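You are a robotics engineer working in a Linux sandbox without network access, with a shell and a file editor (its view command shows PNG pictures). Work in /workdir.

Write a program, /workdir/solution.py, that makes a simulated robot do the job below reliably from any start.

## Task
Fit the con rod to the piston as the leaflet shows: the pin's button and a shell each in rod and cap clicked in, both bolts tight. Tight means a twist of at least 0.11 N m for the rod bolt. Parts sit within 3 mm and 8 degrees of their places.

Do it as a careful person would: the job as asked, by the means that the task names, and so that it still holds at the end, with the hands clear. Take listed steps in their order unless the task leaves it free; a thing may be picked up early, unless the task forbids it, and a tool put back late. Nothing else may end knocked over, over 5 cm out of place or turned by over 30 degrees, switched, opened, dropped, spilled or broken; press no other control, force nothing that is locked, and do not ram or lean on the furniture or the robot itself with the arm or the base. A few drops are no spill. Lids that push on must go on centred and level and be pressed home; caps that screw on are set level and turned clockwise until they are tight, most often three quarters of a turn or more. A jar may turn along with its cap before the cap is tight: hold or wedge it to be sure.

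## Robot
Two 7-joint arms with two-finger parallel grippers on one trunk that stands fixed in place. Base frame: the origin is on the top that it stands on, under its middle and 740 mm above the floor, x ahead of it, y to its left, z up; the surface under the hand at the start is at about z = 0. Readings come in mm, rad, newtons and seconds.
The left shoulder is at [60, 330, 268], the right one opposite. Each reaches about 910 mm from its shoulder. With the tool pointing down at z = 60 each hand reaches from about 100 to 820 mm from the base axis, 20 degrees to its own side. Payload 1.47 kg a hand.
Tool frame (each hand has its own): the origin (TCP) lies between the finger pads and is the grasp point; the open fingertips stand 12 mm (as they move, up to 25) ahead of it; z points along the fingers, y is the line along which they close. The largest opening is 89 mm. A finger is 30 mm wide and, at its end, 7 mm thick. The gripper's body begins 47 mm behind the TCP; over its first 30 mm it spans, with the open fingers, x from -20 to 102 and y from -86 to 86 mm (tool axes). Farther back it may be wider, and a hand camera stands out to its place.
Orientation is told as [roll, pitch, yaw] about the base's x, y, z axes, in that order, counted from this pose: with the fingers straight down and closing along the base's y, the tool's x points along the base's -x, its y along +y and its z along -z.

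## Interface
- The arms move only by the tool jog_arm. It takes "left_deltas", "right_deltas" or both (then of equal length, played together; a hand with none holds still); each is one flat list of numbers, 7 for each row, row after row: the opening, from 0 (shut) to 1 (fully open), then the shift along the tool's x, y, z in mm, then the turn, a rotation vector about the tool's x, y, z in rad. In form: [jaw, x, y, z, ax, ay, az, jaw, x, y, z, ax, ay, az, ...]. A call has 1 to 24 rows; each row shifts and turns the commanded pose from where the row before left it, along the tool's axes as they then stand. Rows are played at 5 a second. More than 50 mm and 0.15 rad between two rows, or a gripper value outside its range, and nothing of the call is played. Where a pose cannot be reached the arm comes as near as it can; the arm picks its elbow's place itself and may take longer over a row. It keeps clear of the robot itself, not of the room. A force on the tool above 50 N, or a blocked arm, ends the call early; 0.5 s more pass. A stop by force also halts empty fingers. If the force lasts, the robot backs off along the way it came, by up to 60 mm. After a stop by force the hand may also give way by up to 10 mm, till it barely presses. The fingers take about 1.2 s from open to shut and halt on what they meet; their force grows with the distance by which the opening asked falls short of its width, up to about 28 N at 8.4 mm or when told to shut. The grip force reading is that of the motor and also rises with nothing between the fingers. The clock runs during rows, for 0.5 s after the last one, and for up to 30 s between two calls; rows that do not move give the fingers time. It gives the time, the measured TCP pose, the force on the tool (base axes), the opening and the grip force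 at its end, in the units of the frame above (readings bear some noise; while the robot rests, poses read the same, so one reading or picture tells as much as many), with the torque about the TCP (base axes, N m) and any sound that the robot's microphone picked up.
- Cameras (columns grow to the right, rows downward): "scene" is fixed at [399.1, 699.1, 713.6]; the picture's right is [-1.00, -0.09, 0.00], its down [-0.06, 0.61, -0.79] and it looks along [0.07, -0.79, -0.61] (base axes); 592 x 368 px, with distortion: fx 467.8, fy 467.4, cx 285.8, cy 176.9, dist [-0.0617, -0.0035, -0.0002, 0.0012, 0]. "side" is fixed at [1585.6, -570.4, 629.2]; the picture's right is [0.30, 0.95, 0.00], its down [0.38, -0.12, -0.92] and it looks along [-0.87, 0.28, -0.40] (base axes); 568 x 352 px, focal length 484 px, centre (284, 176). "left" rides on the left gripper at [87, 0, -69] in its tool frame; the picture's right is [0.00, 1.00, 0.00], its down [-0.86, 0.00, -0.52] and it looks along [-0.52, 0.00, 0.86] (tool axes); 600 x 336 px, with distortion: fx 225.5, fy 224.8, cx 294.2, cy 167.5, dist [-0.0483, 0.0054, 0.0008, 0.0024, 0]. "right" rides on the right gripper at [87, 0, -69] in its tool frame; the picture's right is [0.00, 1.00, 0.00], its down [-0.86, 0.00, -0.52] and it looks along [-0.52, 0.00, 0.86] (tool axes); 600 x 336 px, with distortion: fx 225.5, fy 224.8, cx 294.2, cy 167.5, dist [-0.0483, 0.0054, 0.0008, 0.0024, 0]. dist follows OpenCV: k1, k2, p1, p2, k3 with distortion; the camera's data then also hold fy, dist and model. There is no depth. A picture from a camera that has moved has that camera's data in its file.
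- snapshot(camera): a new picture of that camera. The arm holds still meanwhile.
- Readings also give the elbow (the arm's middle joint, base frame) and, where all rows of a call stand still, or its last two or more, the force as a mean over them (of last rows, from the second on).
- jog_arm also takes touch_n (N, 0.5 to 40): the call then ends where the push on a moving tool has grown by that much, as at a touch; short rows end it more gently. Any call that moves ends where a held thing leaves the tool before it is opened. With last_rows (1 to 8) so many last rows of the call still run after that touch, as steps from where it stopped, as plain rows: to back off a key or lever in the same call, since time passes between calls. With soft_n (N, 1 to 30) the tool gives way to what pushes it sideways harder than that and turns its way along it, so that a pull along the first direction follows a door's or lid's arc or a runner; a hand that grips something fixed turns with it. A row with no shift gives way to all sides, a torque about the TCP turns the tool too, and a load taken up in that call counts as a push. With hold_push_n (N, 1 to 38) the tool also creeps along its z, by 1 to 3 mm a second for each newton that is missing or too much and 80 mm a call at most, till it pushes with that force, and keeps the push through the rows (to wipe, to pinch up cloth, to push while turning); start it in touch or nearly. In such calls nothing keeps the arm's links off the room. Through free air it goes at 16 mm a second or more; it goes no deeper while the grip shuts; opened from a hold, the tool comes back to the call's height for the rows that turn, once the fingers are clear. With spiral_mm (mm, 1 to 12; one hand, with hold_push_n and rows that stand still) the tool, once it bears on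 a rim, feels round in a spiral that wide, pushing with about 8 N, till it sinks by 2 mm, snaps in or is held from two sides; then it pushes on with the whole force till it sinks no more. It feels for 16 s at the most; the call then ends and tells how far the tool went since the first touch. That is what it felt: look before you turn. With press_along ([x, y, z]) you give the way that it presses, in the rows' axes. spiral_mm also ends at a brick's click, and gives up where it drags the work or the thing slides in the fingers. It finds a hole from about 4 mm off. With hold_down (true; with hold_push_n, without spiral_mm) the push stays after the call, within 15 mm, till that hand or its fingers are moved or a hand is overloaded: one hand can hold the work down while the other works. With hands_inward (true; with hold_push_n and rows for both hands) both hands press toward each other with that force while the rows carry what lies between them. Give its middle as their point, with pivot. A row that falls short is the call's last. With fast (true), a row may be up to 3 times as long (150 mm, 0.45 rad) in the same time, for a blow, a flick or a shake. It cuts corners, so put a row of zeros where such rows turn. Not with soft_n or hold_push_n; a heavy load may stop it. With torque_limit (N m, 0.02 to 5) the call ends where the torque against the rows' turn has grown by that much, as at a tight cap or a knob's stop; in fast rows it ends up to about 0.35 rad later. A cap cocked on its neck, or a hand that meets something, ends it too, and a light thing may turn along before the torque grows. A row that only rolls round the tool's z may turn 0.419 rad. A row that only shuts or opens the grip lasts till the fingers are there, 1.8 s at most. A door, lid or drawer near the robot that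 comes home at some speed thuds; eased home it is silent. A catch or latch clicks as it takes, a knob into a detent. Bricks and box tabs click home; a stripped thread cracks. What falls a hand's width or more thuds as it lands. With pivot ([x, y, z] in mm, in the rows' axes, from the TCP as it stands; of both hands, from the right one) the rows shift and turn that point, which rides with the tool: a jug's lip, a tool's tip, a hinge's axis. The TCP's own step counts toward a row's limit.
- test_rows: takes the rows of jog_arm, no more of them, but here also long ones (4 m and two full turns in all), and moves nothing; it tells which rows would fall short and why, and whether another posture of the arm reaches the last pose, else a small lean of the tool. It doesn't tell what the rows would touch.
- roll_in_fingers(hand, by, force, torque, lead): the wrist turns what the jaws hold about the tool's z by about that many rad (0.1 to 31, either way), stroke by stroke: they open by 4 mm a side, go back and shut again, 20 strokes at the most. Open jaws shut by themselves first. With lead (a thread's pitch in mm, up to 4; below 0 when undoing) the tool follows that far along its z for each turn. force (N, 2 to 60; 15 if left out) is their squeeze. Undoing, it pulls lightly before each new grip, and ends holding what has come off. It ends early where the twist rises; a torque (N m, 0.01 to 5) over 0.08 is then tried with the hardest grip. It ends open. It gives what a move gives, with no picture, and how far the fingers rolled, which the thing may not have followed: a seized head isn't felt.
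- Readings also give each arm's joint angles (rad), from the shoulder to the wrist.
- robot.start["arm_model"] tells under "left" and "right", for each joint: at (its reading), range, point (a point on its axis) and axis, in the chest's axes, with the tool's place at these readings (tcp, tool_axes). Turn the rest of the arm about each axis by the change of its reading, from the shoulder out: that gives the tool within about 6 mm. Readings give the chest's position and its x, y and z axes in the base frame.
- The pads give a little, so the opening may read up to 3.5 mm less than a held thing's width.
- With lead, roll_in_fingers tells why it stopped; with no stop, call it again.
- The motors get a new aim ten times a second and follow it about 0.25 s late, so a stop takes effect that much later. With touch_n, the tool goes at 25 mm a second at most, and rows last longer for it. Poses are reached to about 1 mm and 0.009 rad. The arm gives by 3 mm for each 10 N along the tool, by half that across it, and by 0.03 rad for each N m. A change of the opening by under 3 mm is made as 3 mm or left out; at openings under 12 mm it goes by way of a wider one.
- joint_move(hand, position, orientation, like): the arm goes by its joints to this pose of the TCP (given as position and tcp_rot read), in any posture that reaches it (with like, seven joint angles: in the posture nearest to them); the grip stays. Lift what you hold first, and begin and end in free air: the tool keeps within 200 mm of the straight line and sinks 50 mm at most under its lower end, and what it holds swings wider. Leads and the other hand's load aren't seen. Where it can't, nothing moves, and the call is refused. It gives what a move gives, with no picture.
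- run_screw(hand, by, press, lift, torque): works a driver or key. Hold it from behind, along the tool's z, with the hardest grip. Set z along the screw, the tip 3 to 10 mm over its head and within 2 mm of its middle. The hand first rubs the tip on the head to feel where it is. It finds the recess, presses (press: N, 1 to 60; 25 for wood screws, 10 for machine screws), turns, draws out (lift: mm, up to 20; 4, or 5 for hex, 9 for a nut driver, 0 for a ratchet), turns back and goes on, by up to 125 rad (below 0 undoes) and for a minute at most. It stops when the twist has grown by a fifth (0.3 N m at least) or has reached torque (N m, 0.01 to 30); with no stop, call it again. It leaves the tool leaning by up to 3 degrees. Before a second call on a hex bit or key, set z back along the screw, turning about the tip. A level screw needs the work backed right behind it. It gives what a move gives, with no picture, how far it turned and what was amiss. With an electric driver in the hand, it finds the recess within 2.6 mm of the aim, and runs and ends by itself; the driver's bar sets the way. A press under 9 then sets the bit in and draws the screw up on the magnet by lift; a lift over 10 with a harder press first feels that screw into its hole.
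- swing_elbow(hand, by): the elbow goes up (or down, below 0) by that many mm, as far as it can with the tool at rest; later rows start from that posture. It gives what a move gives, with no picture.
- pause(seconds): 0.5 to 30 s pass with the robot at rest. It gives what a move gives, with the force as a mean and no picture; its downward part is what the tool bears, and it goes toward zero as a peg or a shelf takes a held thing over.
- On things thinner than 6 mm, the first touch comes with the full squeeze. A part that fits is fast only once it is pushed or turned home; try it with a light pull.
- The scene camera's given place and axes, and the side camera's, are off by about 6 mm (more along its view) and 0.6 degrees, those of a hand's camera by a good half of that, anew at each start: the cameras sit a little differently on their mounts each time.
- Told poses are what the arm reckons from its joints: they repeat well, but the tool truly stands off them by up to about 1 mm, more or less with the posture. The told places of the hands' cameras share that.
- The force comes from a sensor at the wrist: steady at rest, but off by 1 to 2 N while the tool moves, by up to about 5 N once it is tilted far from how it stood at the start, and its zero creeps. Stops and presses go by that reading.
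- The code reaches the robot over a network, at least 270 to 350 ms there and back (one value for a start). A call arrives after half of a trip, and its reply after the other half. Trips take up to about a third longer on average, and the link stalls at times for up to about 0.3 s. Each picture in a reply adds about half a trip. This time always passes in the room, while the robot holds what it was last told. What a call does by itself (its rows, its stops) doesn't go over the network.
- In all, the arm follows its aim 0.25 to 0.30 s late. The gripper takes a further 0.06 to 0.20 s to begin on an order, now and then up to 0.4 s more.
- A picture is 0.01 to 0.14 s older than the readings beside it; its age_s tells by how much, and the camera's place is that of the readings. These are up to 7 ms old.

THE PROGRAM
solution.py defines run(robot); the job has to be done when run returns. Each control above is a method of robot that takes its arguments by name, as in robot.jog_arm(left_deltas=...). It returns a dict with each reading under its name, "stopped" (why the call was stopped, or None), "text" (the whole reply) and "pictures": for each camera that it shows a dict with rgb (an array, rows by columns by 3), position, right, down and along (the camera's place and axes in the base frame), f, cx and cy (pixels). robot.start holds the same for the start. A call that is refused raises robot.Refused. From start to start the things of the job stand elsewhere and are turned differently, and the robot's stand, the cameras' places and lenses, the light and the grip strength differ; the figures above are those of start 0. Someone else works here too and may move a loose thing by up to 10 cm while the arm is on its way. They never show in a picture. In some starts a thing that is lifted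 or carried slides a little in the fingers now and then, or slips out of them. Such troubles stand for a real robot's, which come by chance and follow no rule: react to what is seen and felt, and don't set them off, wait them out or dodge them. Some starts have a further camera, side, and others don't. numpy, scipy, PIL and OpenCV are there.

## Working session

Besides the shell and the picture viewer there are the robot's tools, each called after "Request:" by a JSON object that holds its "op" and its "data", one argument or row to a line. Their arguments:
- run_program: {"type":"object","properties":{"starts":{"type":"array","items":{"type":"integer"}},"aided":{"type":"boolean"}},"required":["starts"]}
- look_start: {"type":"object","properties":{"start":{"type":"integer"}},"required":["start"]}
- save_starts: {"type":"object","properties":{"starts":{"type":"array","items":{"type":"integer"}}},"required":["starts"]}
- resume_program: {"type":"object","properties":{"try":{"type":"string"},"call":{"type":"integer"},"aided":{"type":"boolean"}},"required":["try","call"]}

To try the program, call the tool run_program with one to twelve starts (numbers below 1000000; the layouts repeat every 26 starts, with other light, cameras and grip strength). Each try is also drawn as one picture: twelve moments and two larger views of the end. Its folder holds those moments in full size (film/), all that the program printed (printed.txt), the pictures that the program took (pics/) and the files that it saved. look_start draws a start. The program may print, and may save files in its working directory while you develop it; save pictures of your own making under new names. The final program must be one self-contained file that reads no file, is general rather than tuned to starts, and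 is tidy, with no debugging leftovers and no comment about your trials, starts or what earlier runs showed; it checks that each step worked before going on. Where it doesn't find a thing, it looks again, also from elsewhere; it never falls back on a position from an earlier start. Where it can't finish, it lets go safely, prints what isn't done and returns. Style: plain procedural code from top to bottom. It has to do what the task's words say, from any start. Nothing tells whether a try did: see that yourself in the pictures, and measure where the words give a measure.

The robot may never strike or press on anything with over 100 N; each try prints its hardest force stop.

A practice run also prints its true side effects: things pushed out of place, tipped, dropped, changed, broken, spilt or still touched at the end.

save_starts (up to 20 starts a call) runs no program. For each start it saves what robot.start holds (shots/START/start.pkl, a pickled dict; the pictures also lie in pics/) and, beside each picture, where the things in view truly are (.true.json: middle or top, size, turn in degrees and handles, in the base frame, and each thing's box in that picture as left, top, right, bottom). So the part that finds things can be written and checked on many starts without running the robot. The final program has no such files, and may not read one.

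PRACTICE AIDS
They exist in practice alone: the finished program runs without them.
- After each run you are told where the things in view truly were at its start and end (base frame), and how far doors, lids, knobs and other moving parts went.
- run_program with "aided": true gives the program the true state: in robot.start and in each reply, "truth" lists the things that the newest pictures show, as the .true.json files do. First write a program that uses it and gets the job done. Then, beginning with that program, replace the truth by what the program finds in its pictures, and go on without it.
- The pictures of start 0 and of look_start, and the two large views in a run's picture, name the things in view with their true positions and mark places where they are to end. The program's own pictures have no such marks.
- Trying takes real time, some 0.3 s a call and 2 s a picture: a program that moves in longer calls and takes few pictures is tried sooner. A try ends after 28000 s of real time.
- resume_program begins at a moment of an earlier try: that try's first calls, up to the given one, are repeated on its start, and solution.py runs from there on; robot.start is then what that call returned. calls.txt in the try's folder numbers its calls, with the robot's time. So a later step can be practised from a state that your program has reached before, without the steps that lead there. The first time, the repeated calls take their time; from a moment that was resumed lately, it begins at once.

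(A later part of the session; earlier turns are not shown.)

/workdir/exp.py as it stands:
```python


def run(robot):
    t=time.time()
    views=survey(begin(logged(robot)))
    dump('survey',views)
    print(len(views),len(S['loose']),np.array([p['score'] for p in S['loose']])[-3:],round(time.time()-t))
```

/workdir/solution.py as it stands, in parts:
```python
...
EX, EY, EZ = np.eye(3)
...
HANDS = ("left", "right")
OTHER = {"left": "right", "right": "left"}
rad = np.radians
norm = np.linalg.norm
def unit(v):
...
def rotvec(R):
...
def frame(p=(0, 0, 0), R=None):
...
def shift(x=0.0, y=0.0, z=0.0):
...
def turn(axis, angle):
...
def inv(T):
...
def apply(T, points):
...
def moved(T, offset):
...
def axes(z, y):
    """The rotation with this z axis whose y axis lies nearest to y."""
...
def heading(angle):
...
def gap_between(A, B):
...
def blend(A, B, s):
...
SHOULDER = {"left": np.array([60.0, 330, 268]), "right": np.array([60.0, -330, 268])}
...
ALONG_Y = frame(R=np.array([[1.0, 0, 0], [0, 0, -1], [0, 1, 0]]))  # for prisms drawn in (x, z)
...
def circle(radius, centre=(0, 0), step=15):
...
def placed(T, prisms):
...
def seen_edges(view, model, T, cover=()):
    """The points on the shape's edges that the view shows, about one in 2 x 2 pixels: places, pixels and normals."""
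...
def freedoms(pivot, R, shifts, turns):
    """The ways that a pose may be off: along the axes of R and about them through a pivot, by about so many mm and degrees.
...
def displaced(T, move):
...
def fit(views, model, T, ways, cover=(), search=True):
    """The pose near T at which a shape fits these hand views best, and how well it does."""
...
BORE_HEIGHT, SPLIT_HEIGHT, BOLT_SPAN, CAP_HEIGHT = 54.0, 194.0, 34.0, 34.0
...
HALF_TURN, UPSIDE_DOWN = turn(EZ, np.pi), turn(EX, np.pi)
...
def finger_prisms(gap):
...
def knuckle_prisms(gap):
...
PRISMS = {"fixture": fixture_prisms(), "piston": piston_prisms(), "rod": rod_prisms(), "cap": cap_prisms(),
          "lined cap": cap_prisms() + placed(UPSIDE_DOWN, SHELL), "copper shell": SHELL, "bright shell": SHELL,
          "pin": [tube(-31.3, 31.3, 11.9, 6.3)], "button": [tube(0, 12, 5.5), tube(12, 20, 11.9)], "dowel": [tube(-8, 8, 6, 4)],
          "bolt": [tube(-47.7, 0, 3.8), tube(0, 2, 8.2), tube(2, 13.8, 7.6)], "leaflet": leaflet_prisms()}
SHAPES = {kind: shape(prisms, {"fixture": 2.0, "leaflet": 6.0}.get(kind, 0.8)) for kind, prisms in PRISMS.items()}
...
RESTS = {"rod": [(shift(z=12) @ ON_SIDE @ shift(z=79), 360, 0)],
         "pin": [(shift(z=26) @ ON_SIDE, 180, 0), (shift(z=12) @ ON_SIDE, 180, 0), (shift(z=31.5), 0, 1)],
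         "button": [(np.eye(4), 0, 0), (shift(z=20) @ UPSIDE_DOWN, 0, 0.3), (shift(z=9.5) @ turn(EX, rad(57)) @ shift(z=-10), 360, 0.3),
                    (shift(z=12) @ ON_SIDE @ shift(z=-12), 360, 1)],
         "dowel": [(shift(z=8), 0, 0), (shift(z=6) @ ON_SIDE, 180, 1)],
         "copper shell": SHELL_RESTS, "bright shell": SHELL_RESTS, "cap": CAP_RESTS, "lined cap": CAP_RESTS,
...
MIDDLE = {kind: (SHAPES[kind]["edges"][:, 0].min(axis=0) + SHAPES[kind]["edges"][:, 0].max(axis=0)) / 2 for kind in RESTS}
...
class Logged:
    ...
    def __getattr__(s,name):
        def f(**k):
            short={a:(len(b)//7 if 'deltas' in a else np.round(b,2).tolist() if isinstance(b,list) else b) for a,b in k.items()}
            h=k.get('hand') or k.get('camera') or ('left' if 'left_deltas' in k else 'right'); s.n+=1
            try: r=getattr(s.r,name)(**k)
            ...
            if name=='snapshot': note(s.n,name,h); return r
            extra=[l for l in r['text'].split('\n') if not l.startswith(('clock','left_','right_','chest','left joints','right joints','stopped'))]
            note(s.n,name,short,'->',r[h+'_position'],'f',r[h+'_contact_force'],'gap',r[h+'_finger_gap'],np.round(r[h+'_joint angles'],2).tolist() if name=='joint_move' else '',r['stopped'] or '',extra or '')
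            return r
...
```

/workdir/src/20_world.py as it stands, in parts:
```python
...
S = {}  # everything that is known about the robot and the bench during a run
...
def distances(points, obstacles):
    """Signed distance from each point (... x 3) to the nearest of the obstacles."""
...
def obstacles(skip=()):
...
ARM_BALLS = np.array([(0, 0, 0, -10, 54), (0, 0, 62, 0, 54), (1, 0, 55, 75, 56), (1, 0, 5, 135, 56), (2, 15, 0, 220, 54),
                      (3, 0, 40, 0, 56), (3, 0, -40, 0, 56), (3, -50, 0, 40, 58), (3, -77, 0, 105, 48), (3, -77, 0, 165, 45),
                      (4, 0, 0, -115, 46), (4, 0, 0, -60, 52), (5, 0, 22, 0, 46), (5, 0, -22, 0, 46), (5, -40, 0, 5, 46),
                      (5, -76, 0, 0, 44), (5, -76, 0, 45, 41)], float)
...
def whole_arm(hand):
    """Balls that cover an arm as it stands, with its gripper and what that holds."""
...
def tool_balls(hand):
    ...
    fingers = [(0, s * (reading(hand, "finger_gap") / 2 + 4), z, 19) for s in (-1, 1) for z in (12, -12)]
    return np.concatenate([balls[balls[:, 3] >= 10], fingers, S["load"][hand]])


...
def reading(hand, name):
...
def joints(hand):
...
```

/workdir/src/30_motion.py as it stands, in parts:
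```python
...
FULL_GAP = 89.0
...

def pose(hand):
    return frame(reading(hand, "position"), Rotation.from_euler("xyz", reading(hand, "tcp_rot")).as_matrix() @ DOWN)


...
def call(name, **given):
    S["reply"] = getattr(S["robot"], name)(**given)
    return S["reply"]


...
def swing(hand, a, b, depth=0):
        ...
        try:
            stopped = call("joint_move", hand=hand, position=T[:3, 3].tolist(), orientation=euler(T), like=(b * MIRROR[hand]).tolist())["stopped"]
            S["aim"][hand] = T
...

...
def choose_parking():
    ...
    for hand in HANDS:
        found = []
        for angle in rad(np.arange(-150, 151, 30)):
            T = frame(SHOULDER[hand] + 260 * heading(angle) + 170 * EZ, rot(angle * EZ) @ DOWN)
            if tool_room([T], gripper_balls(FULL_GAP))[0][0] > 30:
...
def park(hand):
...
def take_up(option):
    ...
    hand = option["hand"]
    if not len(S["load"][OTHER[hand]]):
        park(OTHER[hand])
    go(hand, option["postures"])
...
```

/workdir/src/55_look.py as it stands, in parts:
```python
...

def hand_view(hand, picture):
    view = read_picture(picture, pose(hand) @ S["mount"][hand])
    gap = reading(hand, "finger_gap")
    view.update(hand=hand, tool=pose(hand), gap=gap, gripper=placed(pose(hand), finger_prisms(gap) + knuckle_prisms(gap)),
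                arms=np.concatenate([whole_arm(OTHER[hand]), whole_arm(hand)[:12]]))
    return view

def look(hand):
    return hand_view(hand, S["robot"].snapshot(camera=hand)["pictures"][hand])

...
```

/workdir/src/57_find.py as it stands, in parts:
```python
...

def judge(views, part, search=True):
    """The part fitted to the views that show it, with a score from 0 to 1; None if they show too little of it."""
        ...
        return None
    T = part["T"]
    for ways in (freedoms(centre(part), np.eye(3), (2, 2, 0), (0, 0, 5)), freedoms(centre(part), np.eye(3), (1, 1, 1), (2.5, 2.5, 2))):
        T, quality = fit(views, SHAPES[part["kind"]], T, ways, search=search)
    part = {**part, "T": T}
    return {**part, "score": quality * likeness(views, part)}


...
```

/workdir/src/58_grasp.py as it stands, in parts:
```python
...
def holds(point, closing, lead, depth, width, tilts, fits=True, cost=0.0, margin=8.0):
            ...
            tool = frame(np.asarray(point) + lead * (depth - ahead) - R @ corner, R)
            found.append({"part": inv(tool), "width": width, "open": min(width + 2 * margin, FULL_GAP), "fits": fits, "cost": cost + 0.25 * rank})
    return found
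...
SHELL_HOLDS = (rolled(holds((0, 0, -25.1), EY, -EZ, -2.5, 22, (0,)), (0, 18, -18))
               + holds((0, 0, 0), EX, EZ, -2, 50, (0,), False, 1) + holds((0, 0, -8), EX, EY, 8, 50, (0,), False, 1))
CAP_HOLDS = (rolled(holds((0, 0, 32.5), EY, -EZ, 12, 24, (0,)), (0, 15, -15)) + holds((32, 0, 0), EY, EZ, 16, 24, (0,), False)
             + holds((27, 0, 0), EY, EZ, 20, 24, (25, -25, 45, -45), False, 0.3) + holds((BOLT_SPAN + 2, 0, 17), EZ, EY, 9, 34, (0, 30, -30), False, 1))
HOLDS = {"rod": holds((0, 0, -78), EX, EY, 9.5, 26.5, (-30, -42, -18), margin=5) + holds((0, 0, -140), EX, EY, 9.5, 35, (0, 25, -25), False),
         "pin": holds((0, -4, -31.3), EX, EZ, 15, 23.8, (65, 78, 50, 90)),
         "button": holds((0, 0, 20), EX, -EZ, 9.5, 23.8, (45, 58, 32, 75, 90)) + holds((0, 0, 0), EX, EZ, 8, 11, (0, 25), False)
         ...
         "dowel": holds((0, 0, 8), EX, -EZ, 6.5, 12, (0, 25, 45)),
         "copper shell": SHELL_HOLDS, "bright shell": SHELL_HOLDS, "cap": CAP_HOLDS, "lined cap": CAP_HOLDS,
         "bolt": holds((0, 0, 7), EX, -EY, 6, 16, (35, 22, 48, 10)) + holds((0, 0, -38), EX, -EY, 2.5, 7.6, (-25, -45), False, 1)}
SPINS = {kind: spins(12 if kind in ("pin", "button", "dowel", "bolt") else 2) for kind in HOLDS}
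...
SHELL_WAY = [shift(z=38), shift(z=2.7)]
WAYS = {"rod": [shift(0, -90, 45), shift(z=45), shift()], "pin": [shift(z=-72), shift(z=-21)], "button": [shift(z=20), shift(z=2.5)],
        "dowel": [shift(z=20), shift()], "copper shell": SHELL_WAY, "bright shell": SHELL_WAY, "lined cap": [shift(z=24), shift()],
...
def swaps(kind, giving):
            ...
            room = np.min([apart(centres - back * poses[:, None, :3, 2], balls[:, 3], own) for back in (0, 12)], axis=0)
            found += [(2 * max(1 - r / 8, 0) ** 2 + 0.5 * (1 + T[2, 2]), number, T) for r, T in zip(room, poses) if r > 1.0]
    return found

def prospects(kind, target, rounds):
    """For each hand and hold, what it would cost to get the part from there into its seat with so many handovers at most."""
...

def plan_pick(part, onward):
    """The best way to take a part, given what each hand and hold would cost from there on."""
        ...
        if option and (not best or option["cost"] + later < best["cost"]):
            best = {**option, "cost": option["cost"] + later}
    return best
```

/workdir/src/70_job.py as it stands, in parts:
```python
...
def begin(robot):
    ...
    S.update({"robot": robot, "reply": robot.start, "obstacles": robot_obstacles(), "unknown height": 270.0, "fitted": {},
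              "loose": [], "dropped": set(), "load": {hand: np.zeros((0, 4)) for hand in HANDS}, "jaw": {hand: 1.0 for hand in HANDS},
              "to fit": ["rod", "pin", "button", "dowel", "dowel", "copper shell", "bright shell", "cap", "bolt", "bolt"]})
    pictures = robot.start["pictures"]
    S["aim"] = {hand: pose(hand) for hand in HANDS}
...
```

View /workdir/v/a.png

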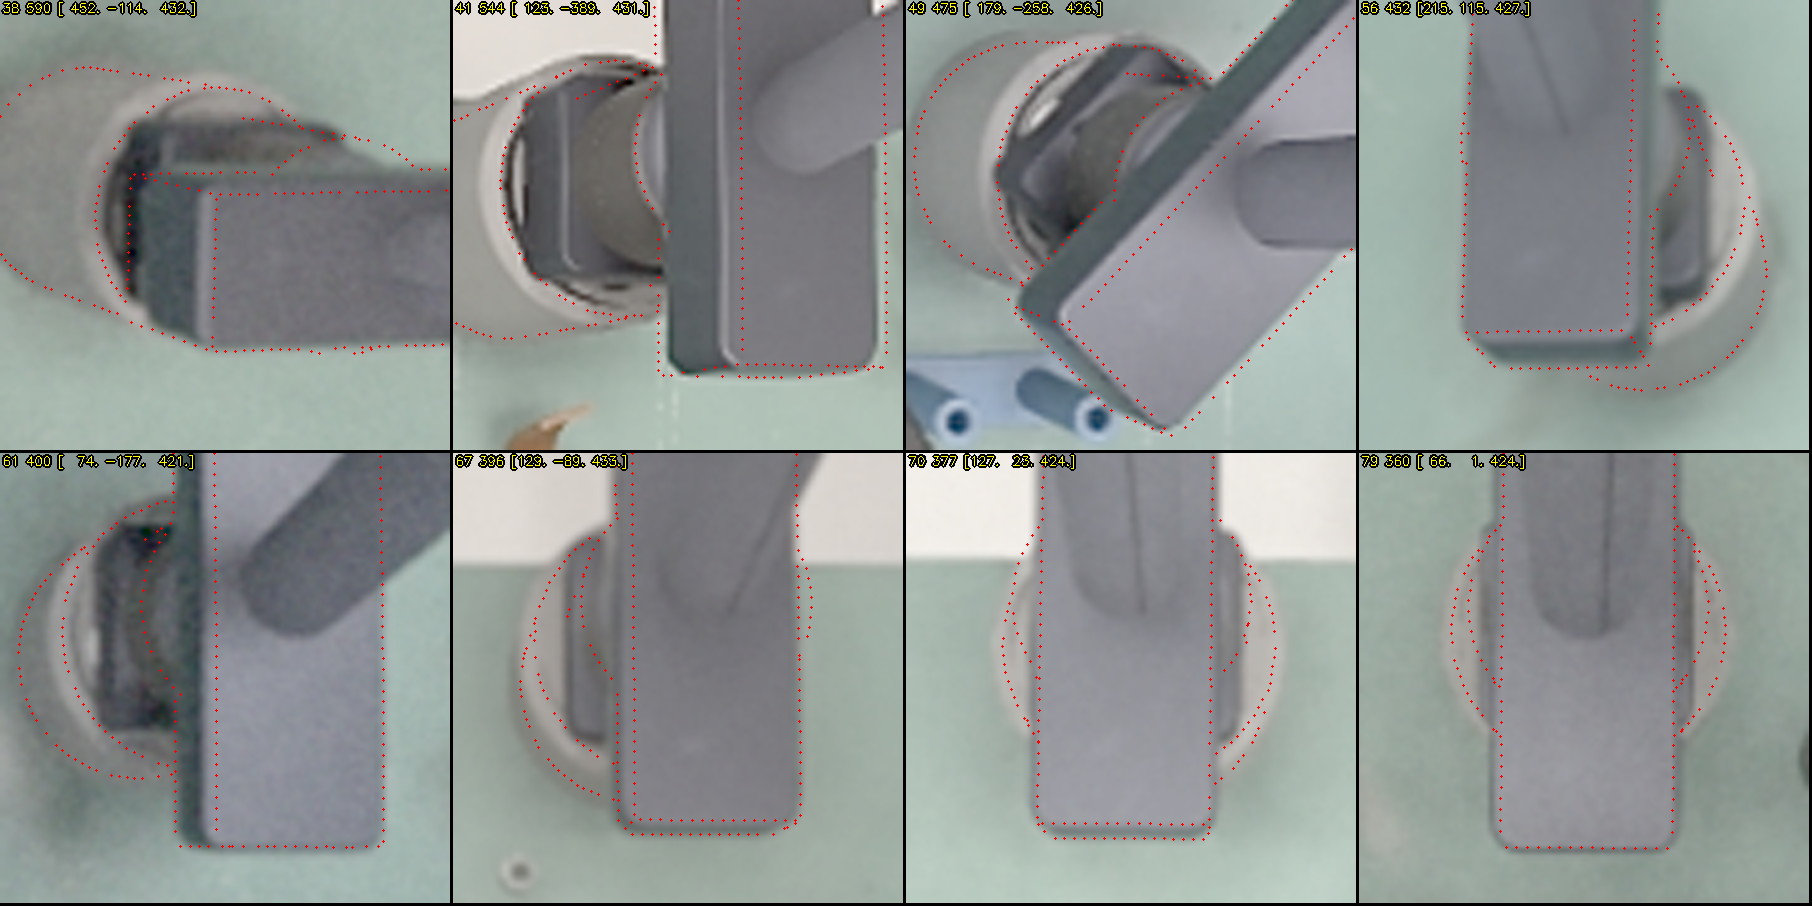

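```bash
cd /workdir; python3 - <<'E'
def sub(p,a,b,n=1):
    s=open(p).read(); assert a in s,(p,a); open(p,'w').write(s.replace(a,b))
sub('src/58_grasp.py','''               + holds((0, 0, 0), EX, EZ, -2, 50, (0,), False, 1) + holds((0, 0, -8), EX, EY, 8, 50, (0,), False, 1))''',
'''               + holds((0, 0, 0), EX, -EZ, 12, 50, (0, 20, -20, 38, -38), False, 0.3) + holds((0, 0, 0), EX, EZ, -2, 50, (0,), False, 0.3)
               + holds((0, 0, -8), EX, EY, 8, 50, (0,), False, 0.3))''')
sub('src/58_grasp.py','''holds((0, 0, -78), EX, EY, 9.5, 26.5, (-30, -42, -18), margin=5) + holds((0, 0, -140), EX, EY, 9.5, 35, (0, 25, -25), False),''',
'''holds((0, 0, -78), EX, EY, 9.5, 26.5, (-30, -42, -18, -7), margin=5) + holds((0, 0, -55), EX, EY, 9.5, 29, (10, 28), False),''')
sub('src/58_grasp.py''','''holds((0, 0, -38), EX, -EY, 2.5, 7.6, (-25, -45), False, 1)}''','''holds((0, 0, 0), EX, -EY, 6, 16, (-15, -35), False)}''')
sub('src/58_grasp.py','''            found.append({"part": inv(tool), "width": width, "open": min(width + 2 * margin, FULL_GAP), "fits": fits, "cost": cost + 0.25 * rank})''',
'''            found.append({"part": inv(tool), "pad": corner - 5 * EZ, "width": width, "open": min(width + 2 * margin, FULL_GAP),
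                          "fits": fits, "cost": cost + 0.25 * rank})''')
s=open('src/58_grasp.py').read(); a=s.index('def prospects'); b=s.index('def plan_pick')
s=s[:a]+'''def prospects(kind, seat, skip):
    """For each hand and hold, what it would cost to get a part from there into its seat, with two handovers at most."""
    options = [place_options(seat, SPINS[kind], WAYS[kind], hold, skip) if hold["fits"] else [] for hold in HOLDS[kind]]
    costs = {hand: np.array([(cheapest(some, [hand]) or {"cost": np.inf})["cost"] + hold["cost"] for some, hold in zip(options, HOLDS[kind])])
             for hand in HANDS}
    offers = [swaps(kind, hold) for hold in HOLDS[kind]]
    for _ in range(2):
        costs = {hand: np.minimum(costs[hand], [min((hold["cost"] + c + costs[OTHER[hand]][n] for c, n, _ in offer), default=np.inf)
                                                for hold, offer in zip(HOLDS[kind], offers)]) for hand in HANDS}
    return costs


'''+s[b:]
s=s.replace("found += [(2 * max(1 - r / 8, 0) ** 2","found += [(4 + 2 * max(1 - r / 8, 0) ** 2")
s=s.replace('''    found = []
    for number, hold in enumerate(HOLDS[kind]):
        balls =''','''    found = []
    for number, hold in enumerate(HOLDS[kind] if kind in ("pin", "button", "lined cap") else []):
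        balls =''')
s=s.replace('''best = {**option, "cost": option["cost"] + later}''','''best = {**option, "cost": option["cost"] + later, "later": later}''')
open('src/58_grasp.py','w').write(s)

sub('src/57_find.py','''    T = part["T"]
    for ways in (freedoms(centre(part), np.eye(3), (2, 2, 0), (0, 0, 5)), freedoms(centre(part), np.eye(3), (1, 1, 1), (2.5, 2.5, 2))):
        T, quality = fit(views, SHAPES[part["kind"]], T, ways, search=search)
    part = {**part, "T": T}
    return {**part, "score": quality * likeness(views, part)}
''','''    model = SHAPES[part["kind"]]
    level = fit(views, model, part["T"], freedoms(centre(part), np.eye(3), (2, 2, 0.7), (0, 0, 5)))
    leaning = fit(views, model, level[0], freedoms(centre(part), np.eye(3), (1, 1, 1.5), (5, 5, 3)))
    T, quality = leaning if leaning[1] > level[1] + 0.05 else level
    return {**part, "T": T, "score": quality * likeness(views, {**part, "T": T})}
''')
sub('src/57_find.py','def judge(views, part, search=True):','def judge(views, part):')
sub('src/55_look.py','''    view.update(hand=hand, tool=pose(hand), gap=gap, gripper=placed(pose(hand), finger_prisms(gap) + knuckle_prisms(gap)),
                arms=np.concatenate([whole_arm(OTHER[hand]), whole_arm(hand)[:12]]))
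''','''    gripper = gripper_prisms(hand) + gripper_prisms(OTHER[hand]) * (gap_between(*map(pose, HANDS))[0] < 200)
    view.update(hand=hand, tool=pose(hand), gap=gap, gripper=gripper, arms=np.concatenate([whole_arm(OTHER[hand]), whole_arm(hand)[:12]]))
''')
sub('src/55_look.py','''def hand_view(hand, picture):''','''def gripper_prisms(hand):
    gap = reading(hand, "finger_gap")
    return placed(pose(hand), finger_prisms(gap) + knuckle_prisms(gap))


def hand_view(hand, picture):''')
sub('src/30_motion.py','''    S["reply"] = getattr(S["robot"], name)(**given)
''','''    S["reply"] = getattr(S["robot"], name)(**given)
    S["heard"] += [line for line in S["reply"]["text"].splitlines() if line.startswith("heard")]
''')
sub('src/30_motion.py','''    if not len(S["load"][OTHER[hand]]):
''','''    if OTHER[hand] not in S["held"]:
''')
sub('src/20_world.py','''fingers, S["load"][hand]])''','''fingers, S["held"][hand]["balls"] if hand in S["held"] else np.zeros((0, 4))])''')
sub('src/70_job.py','''"dropped": set(), "load": {hand: np.zeros((0, 4)) for hand in HANDS}, "jaw"''','''"dropped": {}, "held": {}, "heard": [], "jaw"''')
E
cat > src/60_handle.py <<'E'


# ----------------------------------------------------------------------------------------------
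# Taking, passing on and putting down
# ----------------------------------------------------------------------------------------------
def known(kind):
    """The loose part of this kind that was seen best, or None."""
    return max((part for part in S["loose"] if part["kind"] == kind), key=lambda part: part["score"], default=None)


def find(kind):
    """A loose part of this kind; if none is known, it is looked for where it was last, and then all over the bench."""
    grid = [apply(S["F"], (u, v, 0)) for v in (-130, 40, 210) for u in (-110, 110, -330, 330, -520, 500)]
    last = S["last seen"].get(kind)
    if last is not None:
        grid = [last * [1, 1, 0] + 70 * heading(angle) for angle in (0, np.pi)] + sorted(grid, key=lambda spot: norm(spot - last))
    for spot in grid:
        if known(kind):
            break
        review(tour([spot], 300), spot, 260)
    if not known(kind):
        raise Hopeless(f"the {kind} is nowhere to be seen")
    S["last seen"][kind] = centre(known(kind))
    return known(kind)


def set_held(hand, kind, hold, X):
    S["held"][hand] = {**hold, "kind": kind, "meant": hold.get("meant", hold["part"]), "part": X, "balls": cover_balls(kind, X)}


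def let_go(hand, opening):
    set_gap(hand, opening)
    S["held"].pop(hand, None)


def check_grip(hand):
    """Makes sure that a hand still has its part."""
    held = S["held"][hand]
    if reading(hand, "finger_gap") < held["width"] - 7:
        del S["held"][hand]
        S["dropped"].add(held["kind"])
        S["last seen"][held["kind"]] = pose(hand)[:3, 3]
        raise Trouble(f"the {held['kind']} has left the fingers")


def examine(hand):
    """Takes a picture and finds in it how the part lies in the fingers; gives the view, with the part as part of the gripper."""
    check_grip(hand)
    view, held = look(hand), S["held"][hand]
    tool, model = view["tool"], SHAPES[held["kind"]]
    best = None
    for slide, swivel in ((1.0, 2.5), (3, 8), (5, 18), (5, 18)):
        T, quality = fit([view], model, tool @ held["part"], freedoms(apply(tool, held["pad"]), tool[:3, :3], (slide, 0.3, slide), (1, swivel, 1)))
        if not best or quality > best[1] + 0.04:
            best = T, quality
        if best[1] > 0.55:
            break
    if best[1] > 0.2:
        set_held(hand, held["kind"], held, inv(tool) @ best[0])
    view["gripper"] = view["gripper"] + placed(tool @ S["held"][hand]["part"], PRISMS[held["kind"]])
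    return view


def nearest_pick(hand, part, option, stage):
    """The same pick for a part that was seen anew, from the pose at which the hand stands."""
    options = sorted(pick_options(part, option["hold"]), key=lambda o: norm(o["poses"][stage] - option["poses"][stage]) + 10 * o["cost"]
                     + 200 * gap_between(o["poses"][2], option["poses"][2])[1]) if part else []
    if not options or np.any(np.greater(gap_between(options[0]["poses"][stage], pose(hand)), (25, 0.35))):
        raise Trouble("the part is not where it was")
    if not len(course(hand, [pose(hand)] + options[0]["poses"][1:], joints(hand))[0]):
        raise Trouble("the part is out of this posture's reach")
    return options[0]


def take(part, option):
    """Looks at a part twice on the way down, grips it and lifts it."""
    kind, hand, hold = part["kind"], take_up(option), option["hold"]
    set_gap(hand, option["open"])
    views = [look(hand)]
    review(views, centre(part), 130)
    part = min((p for p in S["loose"] if p["kind"] == kind), key=lambda p: norm(centre(p) - centre(part)), default=None)
    option = nearest_pick(hand, part, option, 0)
    glide(hand, option["poses"][1])
    views.append(read_bench(look(hand)))
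    still = judge(views[1:], part)
    if still and (still["score"] < 0.12 or norm(centre(still) - centre(part)) > 5):
        review(views[1:], centre(part), 130)
        raise Trouble(f"the {kind} is not where it was")
    part = judge(views, part) or part
    option = nearest_pick(hand, part, option, 1)
    above, near, grasp = option["poses"]
    if abs(reading(hand, "finger_gap") - option["open"]) > 3:
        set_gap(hand, option["open"])
    glide(hand, near)
    line(hand, blend(near, grasp, 0.7), grasp, step=4, touch_n=5)
    if gap_between(pose(hand), grasp)[0] > 3 or abs(set_gap(hand, 0) - hold["width"] + 1) > 5:
        set_gap(hand, option["open"])
        line(hand, near, above)
        raise Trouble(f"the fingers did not get hold of the {kind}")
    X = inv(pose(hand)) @ option["T"]
    set_held(hand, kind, hold, moved(X, (hold["part"][1, 3] - X[1, 3]) * EY))
    set_loose([p for p in S["loose"] if p["name"] != part["name"]])
    glide(hand, moved(grasp, 12 * EZ), near, above, step=12)
    examine(hand)


def put_down(hand, onward=None):
    """Lays what a hand holds on a free spot of the bench, from which it can be taken to its seat if that is asked."""
    held, kind = S["held"][hand], S["held"][hand]["kind"]
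    spots = [apply(S["F"], (u, v, 0)) for u in np.arange(-420, 421, 70) for v in np.arange(-170, 250, 70)]
    spots = [spot for spot in spots if distances(np.array([spot + 10 * EZ, spot + 90 * EZ]), obstacles()).min() > SIZE[kind] + 55]
    spots.sort(key=lambda spot: norm(spot - (360, 0, 0)) + 0.5 * norm(spot - S["F"][:3, 3]))
    best = None
    for rest in sorted(range(len(RESTS[kind])), key=lambda rest: RESTS[kind][rest][2]):
        for count, spot in enumerate(spots[:8]):
            for angle in rad(np.arange(0, 360, 60)):
                T = turn(EZ, angle) @ RESTS[kind][rest][0]
                part = {"kind": kind, "rest": rest, "name": "", "score": 0.3, "T": moved(T, (spot - apply(T, MIDDLE[kind])) * [1, 1, 0])}
                option = cheapest(pick_options(part, held), [hand])
                again = option and (plan_pick(part, onward) if onward else {"cost": 0.0})
                if again and (not best or option["cost"] + again["cost"] < best[0]):
                    best = option["cost"] + again["cost"], option, part
            if best and best[0] < 2 + 1.5 * count:
                break
        if best:
            break
    else:
        raise Hopeless(f"there is no way to put the {kind} down")
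    _, option, part = best
    go(hand, option["postures"]) if OTHER[hand] in S["held"] else take_up(option)
    examine(hand)
    above, near, grasp = (T @ held["part"] @ inv(S["held"][hand]["part"]) for T in option["poses"])
    glide(hand, near)
    line(hand, moved(grasp, -1.0 * EZ), step=4, touch_n=4)
    let_go(hand, option["open"])
    glide(hand, near, above)
    set_loose(S["loose"] + [part])


def hand_over(giver, hold, relative):
    """Passes a part in mid-air to the other hand, which takes it at this pose in the giver's tool frame."""
    taker, held = OTHER[giver], S["held"][giver]
    inward = {hand: unit((0.25, -np.sign(SHOULDER[hand][1]), -0.5)) for hand in HANDS}
    attitudes = Rotation.random(1500, RANDOM).as_matrix()
    attitudes = attitudes[np.argsort(-attitudes[:, :, 2] @ inward[giver] - attitudes @ relative[:3, 2] @ inward[taker])[:40]]
    spots = sorted(((x, y, z) for x in (350, 480) for y in (-130, 0, 130) for z in (260, 380)),
                   key=lambda spot: spot[2] + abs(spot[1]) + 3 * max(200 - norm(spot[:2] - S["F"][:2, 3]), 0))
    best = None
    for count, (R, spot) in enumerate((R, spot) for spot in spots for R in attitudes):
        if best and best[0] < 1 + count / 40:
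            break
        giving, taking = [frame(spot, R), frame(spot, R) @ shift(z=-70)], [frame(spot, R) @ relative @ shift(z=z) for z in (-75, 0)]
        cost = passage(giving, [held["open"]], ()) + passage(taking, [hold["open"]], ())
        first, mine = course(giver, giving) if cost < np.inf else ([], [])
        second, theirs = course(taker, taking, other=arm_cover(giver, mine[0])[:len(ARM_BALLS)]) if len(mine) else ([], [])
        if len(theirs) and (not best or cost + first[0] + second[0] < best[0]):
            best = cost + first[0] + second[0], mine, theirs
    if not best:
        raise Trouble("the hands found no place to meet")
    take_up({"hand": giver, "postures": best[1]})
    examine(giver)
    set_gap(taker, hold["open"])
    go(taker, best[2])
    kind, G = held["kind"], inv(held["part"]) @ relative @ hold["part"]
    T = pose(giver) @ S["held"][giver]["part"]
    for back in (75, 35):
        glide(taker, T @ G @ inv(hold["part"]) @ shift(z=-back))
        seen, quality = fit([look(taker)], SHAPES[kind], T, freedoms(apply(T, MIDDLE[kind]), np.eye(3), (1.2, 1.2, 1.2), (1, 1, 1)))
        T = seen if quality > 0.25 else T
    grasp = T @ G @ inv(hold["part"])
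    glide(taker, grasp @ shift(z=-25))
    line(taker, grasp, step=4, touch_n=5)
    if gap_between(pose(taker), grasp)[0] > 3 or abs(set_gap(taker, 0) - hold["width"] + 1) > 5:
        set_gap(taker, hold["open"])
        line(taker, grasp @ shift(z=-90))
        raise Trouble(f"the {taker} hand did not get hold of the {kind}")
    set_held(taker, kind, hold, inv(pose(taker)) @ T @ G)
    let_go(giver, held["width"] + 8)
    glide(giver, commanded(giver) @ shift(z=-70), step=12)
    park(giver)
    examine(taker)


def fetch(kind, seat, skip):
    """Gets a part into a hand that can lead it into its seat, and gives the way to do that."""
    onward = prospects(kind, seat, skip)
    for _ in range(6):
        hand = next(iter(S["held"]), None)
        if not hand:
            part = find(kind)
            option = plan_pick(part, onward)
            if not option or option["cost"] - option["later"] > 3.5:
                aside = plan_pick(part, {hand: [hold["cost"] for hold in HOLDS[kind]] for hand in HANDS})
                option = aside if aside and (not option or aside["cost"] + 3.5 < option["cost"] - option["later"]) else option
            if not option:
                raise Hopeless(f"the {kind} lies where no hand can take it")
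            take(part, option)
            continue
        held = S["held"][hand]
        slid = norm(apply(held["part"] @ inv(held["meant"]), held["pad"]) - held["pad"]), gap_between(held["part"], held["meant"])[1]
        direct = cheapest(place_options(seat, SPINS[kind], WAYS[kind], held, skip), [hand]) if held["fits"] and slid < (6, 0.35) else None
        cost, number, relative = min(((c + onward[OTHER[hand]][n], n, T) for c, n, T in swaps(kind, held)), key=lambda o: o[0], default=(np.inf,) * 3)
        if direct and direct["cost"] < cost + 1:
            return direct
        if cost < np.inf:
            hand_over(hand, HOLDS[kind][number], relative)
        else:
            put_down(hand, onward)
    raise Trouble(f"the {kind} did not come into a good hold")
E
cat > src/65_fit_in.py <<'E'


# ----------------------------------------------------------------------------------------------
# Putting parts into their seats
# ----------------------------------------------------------------------------------------------
# How far each thing in the fixture may have shifted and turned since it was last seen, along and about its own axes.
PLAY = {"fixture": ((0, 0, 0), (0, 0, 0)), "piston": ((0.3, 0.3, 0), (0, 0, 1.0)), "rod": ((0.5, 0.7, 0.5), (0.4, 0.4, 1.0)),
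        "pin": ((0.3, 0.3, 1.0), (0, 0, 0)), "lined cap": ((0.5, 0.5, 0.5), (0.5, 0.5, 1.0))}
# For each part: the push at which its way in ends (N), how far beyond that end it is told to go, and how far short it may stop (mm).
STROKES = {"rod": (6, 5, 3), "pin": (6, 0, 4), "button": (5, 3, 3.5), "dowel": (4, 3, 2.5), "copper shell": (4, 3, 2.5),
           "bright shell": (4, 3, 2.5), "lined cap": (7, 5, 1.8), "bolt": (5, 0, 8)}
ASSEMBLY = ("piston", "rod", "lined cap")


def fitted(name):
    return S["fitted"][name][1]


def set_fitted(name, kind, T):
    S["fitted"][name] = kind, T
    if kind in ("rod", "lined cap", "bolt"):
        S["obstacles"][name] = boxes(kind, T)


def fitted_prisms(but=None):
    return [p for name, (kind, T) in S["fitted"].items() if name not in ("leaflet", but) for p in placed(T, PRISMS[kind])]


def refresh(view):
    """Fits the things in the fixture to a view, and gives the shift by which this arm in this posture sees them all."""
    names = [name for name in PLAY if name in S["fitted"]]
    blocks = [freedoms(view["tool"][:3, 3], np.eye(3), (0.8, 0.8, 0.8), (0.15, 0.15, 0.15))]
    blocks += [freedoms(fitted(name)[:3, 3], fitted(name)[:3, :3], *PLAY[name]) for name in names]

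    def only(*numbers):
        return np.concatenate([ways * (number in numbers) for number, ways in enumerate(blocks)])

    sights = [(view, SHAPES[name], fitted(name), only(0, number), view["gripper"] + fitted_prisms(name)) for number, name in enumerate(names, 1)]
    amount, quality = max((align(sights, search) for search in (False, True)), key=lambda found: found[1])
    if quality < 0.15:
        return np.eye(4)
    for number, name in enumerate(names, 1):
        set_fitted(name, name, displaced(fitted(name), amount @ only(number)))
    return displaced(view["tool"], amount @ only(0)) @ inv(view["tool"])


def in_fixture(name, offset):
    """A seat on a thing in the fixture: a function that gives its pose, as a view shows it if one is passed."""
    return lambda view=None: (refresh(view) if view else np.eye(4)) @ fitted(name) @ offset


def in_cap(view=None):
    """The seat of the shell in the cap, which lies on the bench."""
    cap = find("cap")
    if view:
        seen = judge([read_bench(view)], cap)
        if seen and seen["score"] < 0.12:
            review([view], centre(cap), 130)
            raise Trouble("the cap is not where it was")
        set_loose([seen if seen and part is cap else part for part in S["loose"]])
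    return known("cap")["T"] @ UPSIDE_DOWN


def near_things():
    """What the fingers may touch at a seat."""
    return [*ASSEMBLY, *(part["name"] for part in S["loose"] if part["kind"] == "cap")]


def feel(hand, way, push, radius):
    """Presses along a way and feels round in a spiral until what the hand holds sinks in."""
    play(hand, [np.r_[S["jaw"][hand], np.zeros(6)]] * 2, hold_push_n=push, spiral_mm=radius, press_along=(way @ pose(hand)[:3, :3]).tolist())
    S["aim"][hand] = pose(hand)


def insert(kind, seat):
    """Fetches a part, leads it into its seat and lets go; gives the hand, drawn back, and the seat as that hand saw it."""
    option = fetch(kind, seat(), near_things())
    hand, way, (push, beyond, slack) = take_up(option), WAYS[kind], STROKES[kind]
    there = seat()

    def tool_at(station):
        return there @ option["turn"] @ station @ inv(S["held"][hand]["part"])

    def short():
        check_grip(hand)
        return (inv(there) @ pose(hand) @ S["held"][hand]["part"])[2, 3] - way[-1][2, 3]

    for attempt in range(3):
        for _ in range(3):
            glide(hand, tool_at(way[0]), step=12)
            there = seat(examine(hand))
            if np.all(np.less(gap_between(pose(hand), tool_at(way[0])), (3, 0.06))):
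                break
        glide(hand, tool_at(way[0]))
        if len(way) == 2 or not line(hand, tool_at(way[1]), step=8, touch_n=6):
            settle(hand, tool_at(way[-2]), apply(S["held"][hand]["part"], LEADING[kind]))
            play(hand, rows_between(hand, tool_at(way[-2]), tool_at(shift(z=-beyond) @ way[-1]), 3), touch_n=push)
            if short() > slack and kind != "rod":
                feel(hand, -there[:3, 2], push + 2, 2.5 + attempt)
            if short() <= slack:
                break
            glide(hand, moved(commanded(hand), (way[-2][2, 3] - way[-1][2, 3] - short()) * there[:3, 2]), step=6)
    else:
        glide(hand, tool_at(way[0]), option["poses"][0], step=12)
        raise Trouble(f"the {kind} did not go into its seat")
    left_at = pose(hand) @ S["held"][hand]["part"]
    let_go(hand, S["held"][hand]["open"])
    glide(hand, pose(hand) @ shift(z=-55), step=12)
    return hand, there @ option["turn"], left_at


def inspect(hand, kind, seat, T, spread):
    """Looks whether a part is in its seat, about at the pose T; gives its pose in the seat's frame."""
    view = look(hand)
    there = seat(view)
    seen, quality = fit([view], SHAPES[kind], T, freedoms(apply(T, MIDDLE[kind]), there[:3, :3], *spread), fitted_prisms())
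    if quality < 0.2:
        S["dropped"].add(kind)
        S["last seen"][kind] = T[:3, 3]
        raise Trouble(f"the {kind} is not in its seat")
    return inv(there) @ seen


def press(seat, fingertips, turns, start, push):
    """Presses shut fingertips along a seat's axis; gives how far short of its place the part then is, and the hand."""
    way = [shift(z=start), shift()]
    option = cheapest([{**o, "cost": o["cost"] + hold["cost"]} for hold in fingertips for o in place_options(seat(), turns, way, hold, near_things())])
    if not option:
        raise Hopeless("no hand gets there to press")
    set_gap(option["hand"], 0)
    hand, first = take_up(option), option["poses"][0]
    there = seat(look(hand))
    aim, end = (there @ option["turn"] @ station @ inv(option["hold"]["part"]) for station in way)
    glide(hand, aim, step=12)
    settle(hand, aim)
    rows = rows_between(hand, aim, moved(end, -(push / 1.0 + 3) * there[:3, 2]), 3)
    if not play(hand, rows[:int(start / 3) - 2], touch_n=push):
        play(hand, rows[int(start / 3) - 2:], touch_n=push)
    short = (pose(hand)[:3, 3] - end[:3, 3]) @ there[:3, 2]
    glide(hand, aim, first, step=10)
    return short, hand


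def click_home(name, seat, fingertips, turns, push):
    """Presses a part until it is heard to snap in, or stands home under a push that is firmer each time."""
    for extra in (0, 3, 6):
        short, hand = press(seat, fingertips, turns, 14, push + extra)
        if any("snap" in sound or "click" in sound for sound in S["heard"]) and short < 2.5:
            return hand
    if short > 1.2:
        raise Hopeless(f"the {name} did not click in")
    return hand


def tighten(name, seat):
    """Turns a bolt down by its head until the twist is reached."""
    hold = holds((0, 0, 13.8), EX, -EZ, 11, 15, (0,), margin=6)[0]
    option = cheapest(place_options(seat(), SPINS["bolt"], [shift(z=45), shift()], hold, [*ASSEMBLY, name]))
    if not option:
        raise Hopeless(f"no hand gets to the {name}")
    set_gap(option["hand"], hold["open"])
    hand = take_up(option)
    glide(hand, option["poses"][1])
    proud = (inv(seat()) @ S["fitted"].pop(name)[1])[2, 3]
    view = look(hand)
    there = seat(view)
    seen, quality = fit([view], SHAPES["bolt"], there @ shift(z=proud), freedoms(there[:3, 3], there[:3, :3], (0.4, 0.4, 2), (0.5, 0.5, 0)), fitted_prisms())
    proud = (inv(there) @ seen)[2, 3] if quality > 0.25 else proud
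    set_fitted(name, "bolt", seat() @ shift(z=proud))
    grasp = there @ option["turn"] @ shift(z=proud) @ inv(hold["part"])
    glide(hand, moved(grasp, 22 * EZ))
    settle(hand, moved(grasp, 22 * EZ))
    line(hand, grasp, step=4, touch_n=5)
    for _ in range(5):
        stopped = call("roll_in_fingers", hand=hand, by=20, force=15, torque=0.16, lead=1.25)["stopped"] or ""
        S["aim"][hand], S["jaw"][hand] = pose(hand), reading(hand, "finger_gap") / FULL_GAP
        proud = (inv(there) @ pose(hand) @ hold["part"])[2, 3]
        if "rose to the torque" in stopped or proud < -2:
            break
    set_gap(hand, hold["open"])
    glide(hand, moved(pose(hand), 50 * EZ), step=12)
    set_fitted(name, "bolt", seat() @ shift(z=max(proud, 0)))
    if "rose to the torque" not in stopped or proud > 2.5:
        raise Trouble(f"the {name} is not tight yet ({stopped})")
E
python3 - <<'E'
def sub(p,a,b,n=1):
    s=open(p).read(); assert a in s,(p,a); open(p,'w').write(s.replace(a,b))
sub('src/30_motion.py','''def pose(hand):''','''class Hopeless(Exception):
    """A step cannot be done."""


def pose(hand):''')
sub('src/70_job.py','"dropped": {}, "held": {}','"dropped": set(), "last seen": {}, "held": {}')
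sub('src/65_fit_in.py','ASSEMBLY =','''LEADING = {**{kind: (0, 0, 0) for kind in STROKES}, "pin": (0, 0, -31.3), "dowel": (0, 0, -8), "bolt": (0, 0, -47.7)}
ASSEMBLY =''')
# the pin's z axis points out of its seat, like that of the other parts
sub('src/58_grasp.py','holds((0, -4, -31.3), EX, EZ, 15, 23.8, (65, 78, 50, 90))','holds((0, 4, 31.3), EX, -EZ, 15, 23.8, (65, 78, 50, 90))')
sub('src/58_grasp.py','"pin": [shift(z=-72), shift(z=-21)]','"pin": [shift(z=72), shift(z=21)]')
E
cat >> src/70_job.py <<'E'


def used(kind):
    S["to fit"].remove(kind)


def fit_rod():
    seat = in_fixture("fixture", shift(z=SPLIT_HEIGHT))
    hand, _, left_at = insert("rod", seat)
    T = inspect(hand, "rod", seat, left_at, ((0.7, 1, 1), (0.7, 0.7, 1.5)))
    set_fitted("rod", "rod", seat() @ (T if T[0, 0] > 0 else T @ HALF_TURN))
    used("rod")
    if norm(T[:3, 3]) > 4:
        raise Hopeless("the rod does not hang in its pockets")


def fit_pin():
    seat = in_fixture("piston", shift(z=BORE_HEIGHT) @ ALONG_Y)
    if "pin" in S["to fit"]:
        _, there, left_at = insert("pin", seat)
        S["proud"] = (inv(there) @ left_at)[2, 3]
        used("pin")
    for push in (8, 12, 16):
        S["proud"], _ = press(seat, holds((0, 7.5, 31.3), EX, -EZ, 0, 0, (45, 60, 32, 75, 88), margin=0), SPINS["pin"], S["proud"] + 8, push)
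        if S["proud"] < 3:
            return set_fitted("pin", "pin", seat() @ shift(z=max(S["proud"], 0)))
    raise Hopeless("the pin does not go home")


def fit_button():
    seat = in_fixture("piston", shift(0, -21.3, BORE_HEIGHT) @ ALONG_Y)
    if "button" in S["to fit"]:
        S["heard"] = []
        insert("button", seat)
        used("button")
    click_home("button", seat, holds((0, 0, 20), EX, -EZ, 0, 0, (45, 60, 32, 75, 88), margin=0), SPINS["button"], 12)
    set_fitted("button", "button", seat())


def fit_dowel(side):
    seat = in_fixture("rod", shift(side * BOLT_SPAN, 0, 2))
    hand, there, _ = insert("dowel", seat)
    T = inspect(hand, "dowel", seat, there, ((0.5, 0.5, 1.5), (3, 3, 0)))
    used("dowel")
    set_fitted(f"dowel {side}", "dowel", seat())
    if T[2, 3] > 2.5 and press(seat, holds((0, 0, 8), EX, -EZ, 0, 0, (0,), margin=0), SPINS["dowel"], 14, 8)[0] > 2.5:
        raise Hopeless("a dowel does not go down into its seat")


def fit_shell(kind, seat):
    if kind in S["to fit"]:
        S["heard"] = []
        insert(kind, seat)
        used(kind)
    return click_home(kind, seat, rolled(holds((0, 0, -16.6), EY, -EZ, 0, 0, (0,), margin=0), (0, 12, -12)), SPINS[kind], 30)


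def fit_copper_shell():
    fit_shell("copper shell", in_fixture("rod", np.eye(4)))
    set_fitted("copper shell", "copper shell", fitted("rod"))


def fit_bright_shell():
    fit_shell("bright shell", in_cap)
    S["to fit"][S["to fit"].index("cap")] = "lined cap"
    set_loose([{**part, "kind": "lined cap"} if part["kind"] == "cap" else part for part in S["loose"]])


def fit_cap():
    seat = in_fixture("rod", np.eye(4))
    hand, _, left_at = insert("lined cap", seat)
    T = inspect(hand, "lined cap", seat, left_at, ((0.7, 0.7, 1), (1.5, 1.5, 1.5)))
    set_fitted("lined cap", "lined cap", seat() @ (T if T[0, 0] > 0 else T @ HALF_TURN))
    used("lined cap")


def bolt_seat(side):
    return in_fixture("lined cap", shift(side * BOLT_SPAN, 0, CAP_HEIGHT))


def set_bolt(side):
    hand, there, _ = insert("bolt", bolt_seat(side))
    T = inspect(hand, "bolt", bolt_seat(side), there @ shift(z=9), ((0.4, 0.4, 5), (0.5, 0.5, 0)))
    set_fitted(f"bolt {side}", "bolt", bolt_seat(side)() @ shift(z=T[2, 3]))
    used("bolt")


def tighten_bolt(side):
    tighten(f"bolt {side}", bolt_seat(side))


STEPS = [("the rod in the piston", fit_rod), ("the pin", fit_pin), ("the pin's button", fit_button),
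         ("the first dowel", fit_dowel, -1), ("the second dowel", fit_dowel, 1), ("the shell in the rod", fit_copper_shell),
         ("the shell in the cap", fit_bright_shell), ("the cap on the rod", fit_cap), ("the first bolt", set_bolt, -1),
         ("the second bolt", set_bolt, 1), ("tightening the first bolt", tighten_bolt, -1), ("tightening the second bolt", tighten_bolt, 1)]


def do_step(name, step, *given):
    for _ in range(7):
        try:
            return step(*given)
        except Trouble as trouble:
            print(f"{name}: {trouble}; trying again")
    raise Hopeless("it failed too often")


def run(robot):
    done = 0
    try:
        survey(begin(robot))
        for step in STEPS:
            do_step(*step)
            done += 1
    except (Trouble, Hopeless) as trouble:
        print(f"stopped: {trouble}. Not done:", ", ".join(step[0] for step in STEPS[done:]))
    for hand in HANDS:
        park(hand)
E
cat > dev.py <<'E'

# ---------------- development helpers (not part of the final program)
import time,pickle,os,traceback
np.set_printoptions(precision=2,suppress=True,linewidth=170)
def slim(v): return {**{k:x for k,x in v.items() if k not in ('light','slants','rgb','free','green','shade','foreign')},'rgb':v['rgb'].astype(np.uint8)}
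def dump(tag,views=()):
    pickle.dump(dict(views=[slim(v) for v in views],S={k:x for k,x in S.items() if k not in ('robot','reply')},reply={k:x for k,x in S['reply'].items() if k!='pictures'}),open(tag+'.pkl','wb'))
def T2vec(T): return np.r_[T[:3,3],np.degrees(rotvec(T[:3,:3]))]
class Logged:
    def __init__(s,robot): s.r=robot; s.start=robot.start; s.Refused=robot.Refused; s.f=open('log.txt','w'); s.n=0; s.t=time.time()
    def __getattr__(s,name):
        def f(**k):
            short={a[:5]:(len(b)//7 if 'deltas' in a else np.round(b,2).tolist() if isinstance(b,list) else b) for a,b in k.items() if a not in('position','orientation','like','hand')}
            h=k.get('hand') or k.get('camera') or ('left' if 'left_deltas' in k else 'right'); s.n+=1
            try: r=getattr(s.r,name)(**k)
            except s.Refused as e: note(s.n,name,short,'REFUSED',str(e)[:300]); raise
            if name=='snapshot': note(s.n,name,h); return r
            extra=[l for l in r['text'].split('\n') if not l.startswith(('clock','left_','right_','chest','left joints','right joints','stopped'))]
            note(s.n,name[:5],h[0],short or '',r[h+'_position'],'f',r[h+'_contact_force'],'g',r[h+'_finger_gap'],r['stopped'] or '',extra or '')
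            return r
        return f
def note(*a): print(*a,file=LOG[0].f,flush=True)
LOG=[]; LAST={}
def logged(robot): LOG.append(Logged(robot)); return LOG[0]
_align=align
def align(sights,search):
    amount,q=_align(sights,search); LAST['all']=LAST.get('all',[])+[([(v,m,displaced(T,amount@w),c) for v,m,T,w,c in sights],q)]; return amount,q
def overlay(tag,sights):
    v=sights[-1][0]; px=[seen_edges(v,m,T,c)[1] for w,m,T,c in sights if w is v]
    a=np.concatenate(px) if len(sights)==1 or tag!='refresh' else px[-1]
    if not len(a): a=np.array([[200,100],[400,300]])
    lo,hi=np.maximum(a.min(0)-25,0).astype(int),(a.max(0)+25).astype(int); k=min(4,420/(hi-lo).max())
    im=cv2.resize((255*(v['rgb'][lo[1]:hi[1],lo[0]:hi[0],::-1]/255.)**.65).astype(np.uint8),None,fx=k,fy=k,interpolation=cv2.INTER_CUBIC)
    for i,p in enumerate(px):
        for x,y in (p-lo+.5)*k: cv2.circle(im,(int(x),int(y)),0,[(0,0,255),(0,255,255),(255,0,255),(255,255,0)][i%4],-1)
    os.makedirs('dbg',exist_ok=True); cv2.imwrite('dbg/%03d_%s.png'%(LOG[0].n,tag),im)
def watch(name,show):
    f=globals()[name]
    def g(*a,**k):
        LAST['all']=[]; t=time.time(); before=dict(S.get('held',{})); r=f(*a,**k); qs=LAST['all']
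        txt=show(r,before,*a)
        if txt is not None:
            note('   #',name,txt,np.array([q for _,q in qs[-4:]]) if name in DRAW else '','%.0fs'%(time.time()-t) if time.time()-t>3 else '')
            if name in DRAW and qs: overlay(name,max(qs[-4:] if name in('examine','refresh') else qs[-1:],key=lambda e:e[1])[0])
        return r
    globals()[name]=g
DRAW=('examine','refresh','inspect','judge')
def _n(o): return o and (o['hand'],[i for k in HOLDS for i,h in enumerate(HOLDS[k]) if h is o['hold']][:1],round(o['cost'],1))
watch('examine',lambda r,b,h:(S['held'][h]['kind'],T2vec(S['held'][h]['part']@inv(b[h]['part'])@frame(b[h]['pad']))-np.r_[b[h]['pad'],0,0,0]))
watch('refresh',lambda r,b,v:(apply(r,v['tool'][:3,3])-v['tool'][:3,3],{n[:3]:T2vec(inv(S['F'])@fitted(n)).round(1).tolist() for n in ('piston','rod','lined cap') if n in S['fitted']}))
watch('inspect',lambda r,b,h,k,*a:(k,T2vec(r)))
watch('judge',lambda r,b,vs,p:None if 'name' not in p or not r or (p['kind']!='cap' and len(vs)!=2) or len(vs)>2 else (p['kind'],round(r['score'],2),centre(r),centre(r)-centre(p),np.degrees(np.arccos(min(1,abs(r['T'][2,2])))).round(1)))
watch('review',lambda r,b,*a:[(p['kind'][:3]+str(p['rest']),round(float(p['score']),2)) for p in S['loose']])
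watch('fetch',lambda r,b,*a:(r['hand'],round(r['cost'],1),r['poses'][1][:3,2]))
watch('take',lambda r,b,p,o:(p['kind'],_n(o)))
watch('press',lambda r,b,*a:r)
watch('insert',lambda r,b,k,s:(k,T2vec(inv(r[1])@r[2])))
watch('put_down',lambda r,b,*a:'');watch('hand_over',lambda r,b,*a:'')
_do_step=do_step
def do_step(name,*a):
    i=[s[0] for s in STEPS].index(name); dump('step%d'%i); note('=====',i,name,'call',LOG[0].n,'%.0fs'%(time.time()-LOG[0].t)); _do_step(name,*a)
_print=print
def print(*a,**k):
    if not k and LOG: note('!!!',*a)
    _print(*a,**k)
_run=run
def run(robot):
    exec(open('/workdir/exp.py').read() if False else '',globals())
    robot=logged(robot)
    try: (resume(robot) if RESUME else _run(robot))
    except Exception: note(traceback.format_exc()); raise
    finally: note('===== end %.0fs'%(time.time()-LOG[0].t)); dump('end')
RESUME=None
def resume(robot):
    d,i,j=RESUME; S.update(pickle.loads(bytes.fromhex(STATE))); S.update(robot=robot,reply=robot.start)
    for step in STEPS[i:j]: do_step(*step)
E
sed -i '/exec(open(.\/workdir\/exp.py/d' dev.py
cat > b.sh <<'E'
# sh b.sh [RUN_FOLDER FIRST_STEP LAST_STEP]: dev build, optionally resuming with the saved state of that step
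cd /workdir; cat src/[1-7]*.py dev.py > solution.py
if [ -n "$1" ]; then python3 - "$@" <<'P'
import sys,pickle,re
d,i,j=sys.argv[1],int(sys.argv[2]),int(sys.argv[3])
st=pickle.dumps(pickle.load(open(f'runs/{d}/step{i}.pkl','rb'))['S']).hex()
open('solution.py','a').write(f"RESUME={(d,i,j)!r}\nSTATE={st!r}\n")
print([l for l in open(f'runs/{d}/log.txt') if l.startswith(f'===== {i} ')])
P
fi
python3 -m pyflakes solution.py 2>/dev/null | head
E
sh b.sh; python3 -c "
import runpy,time;t=time.time();runpy.run_path('/workdir/solution.py');print(time.time()-t)"
```

```text
0.6483714580535889
```

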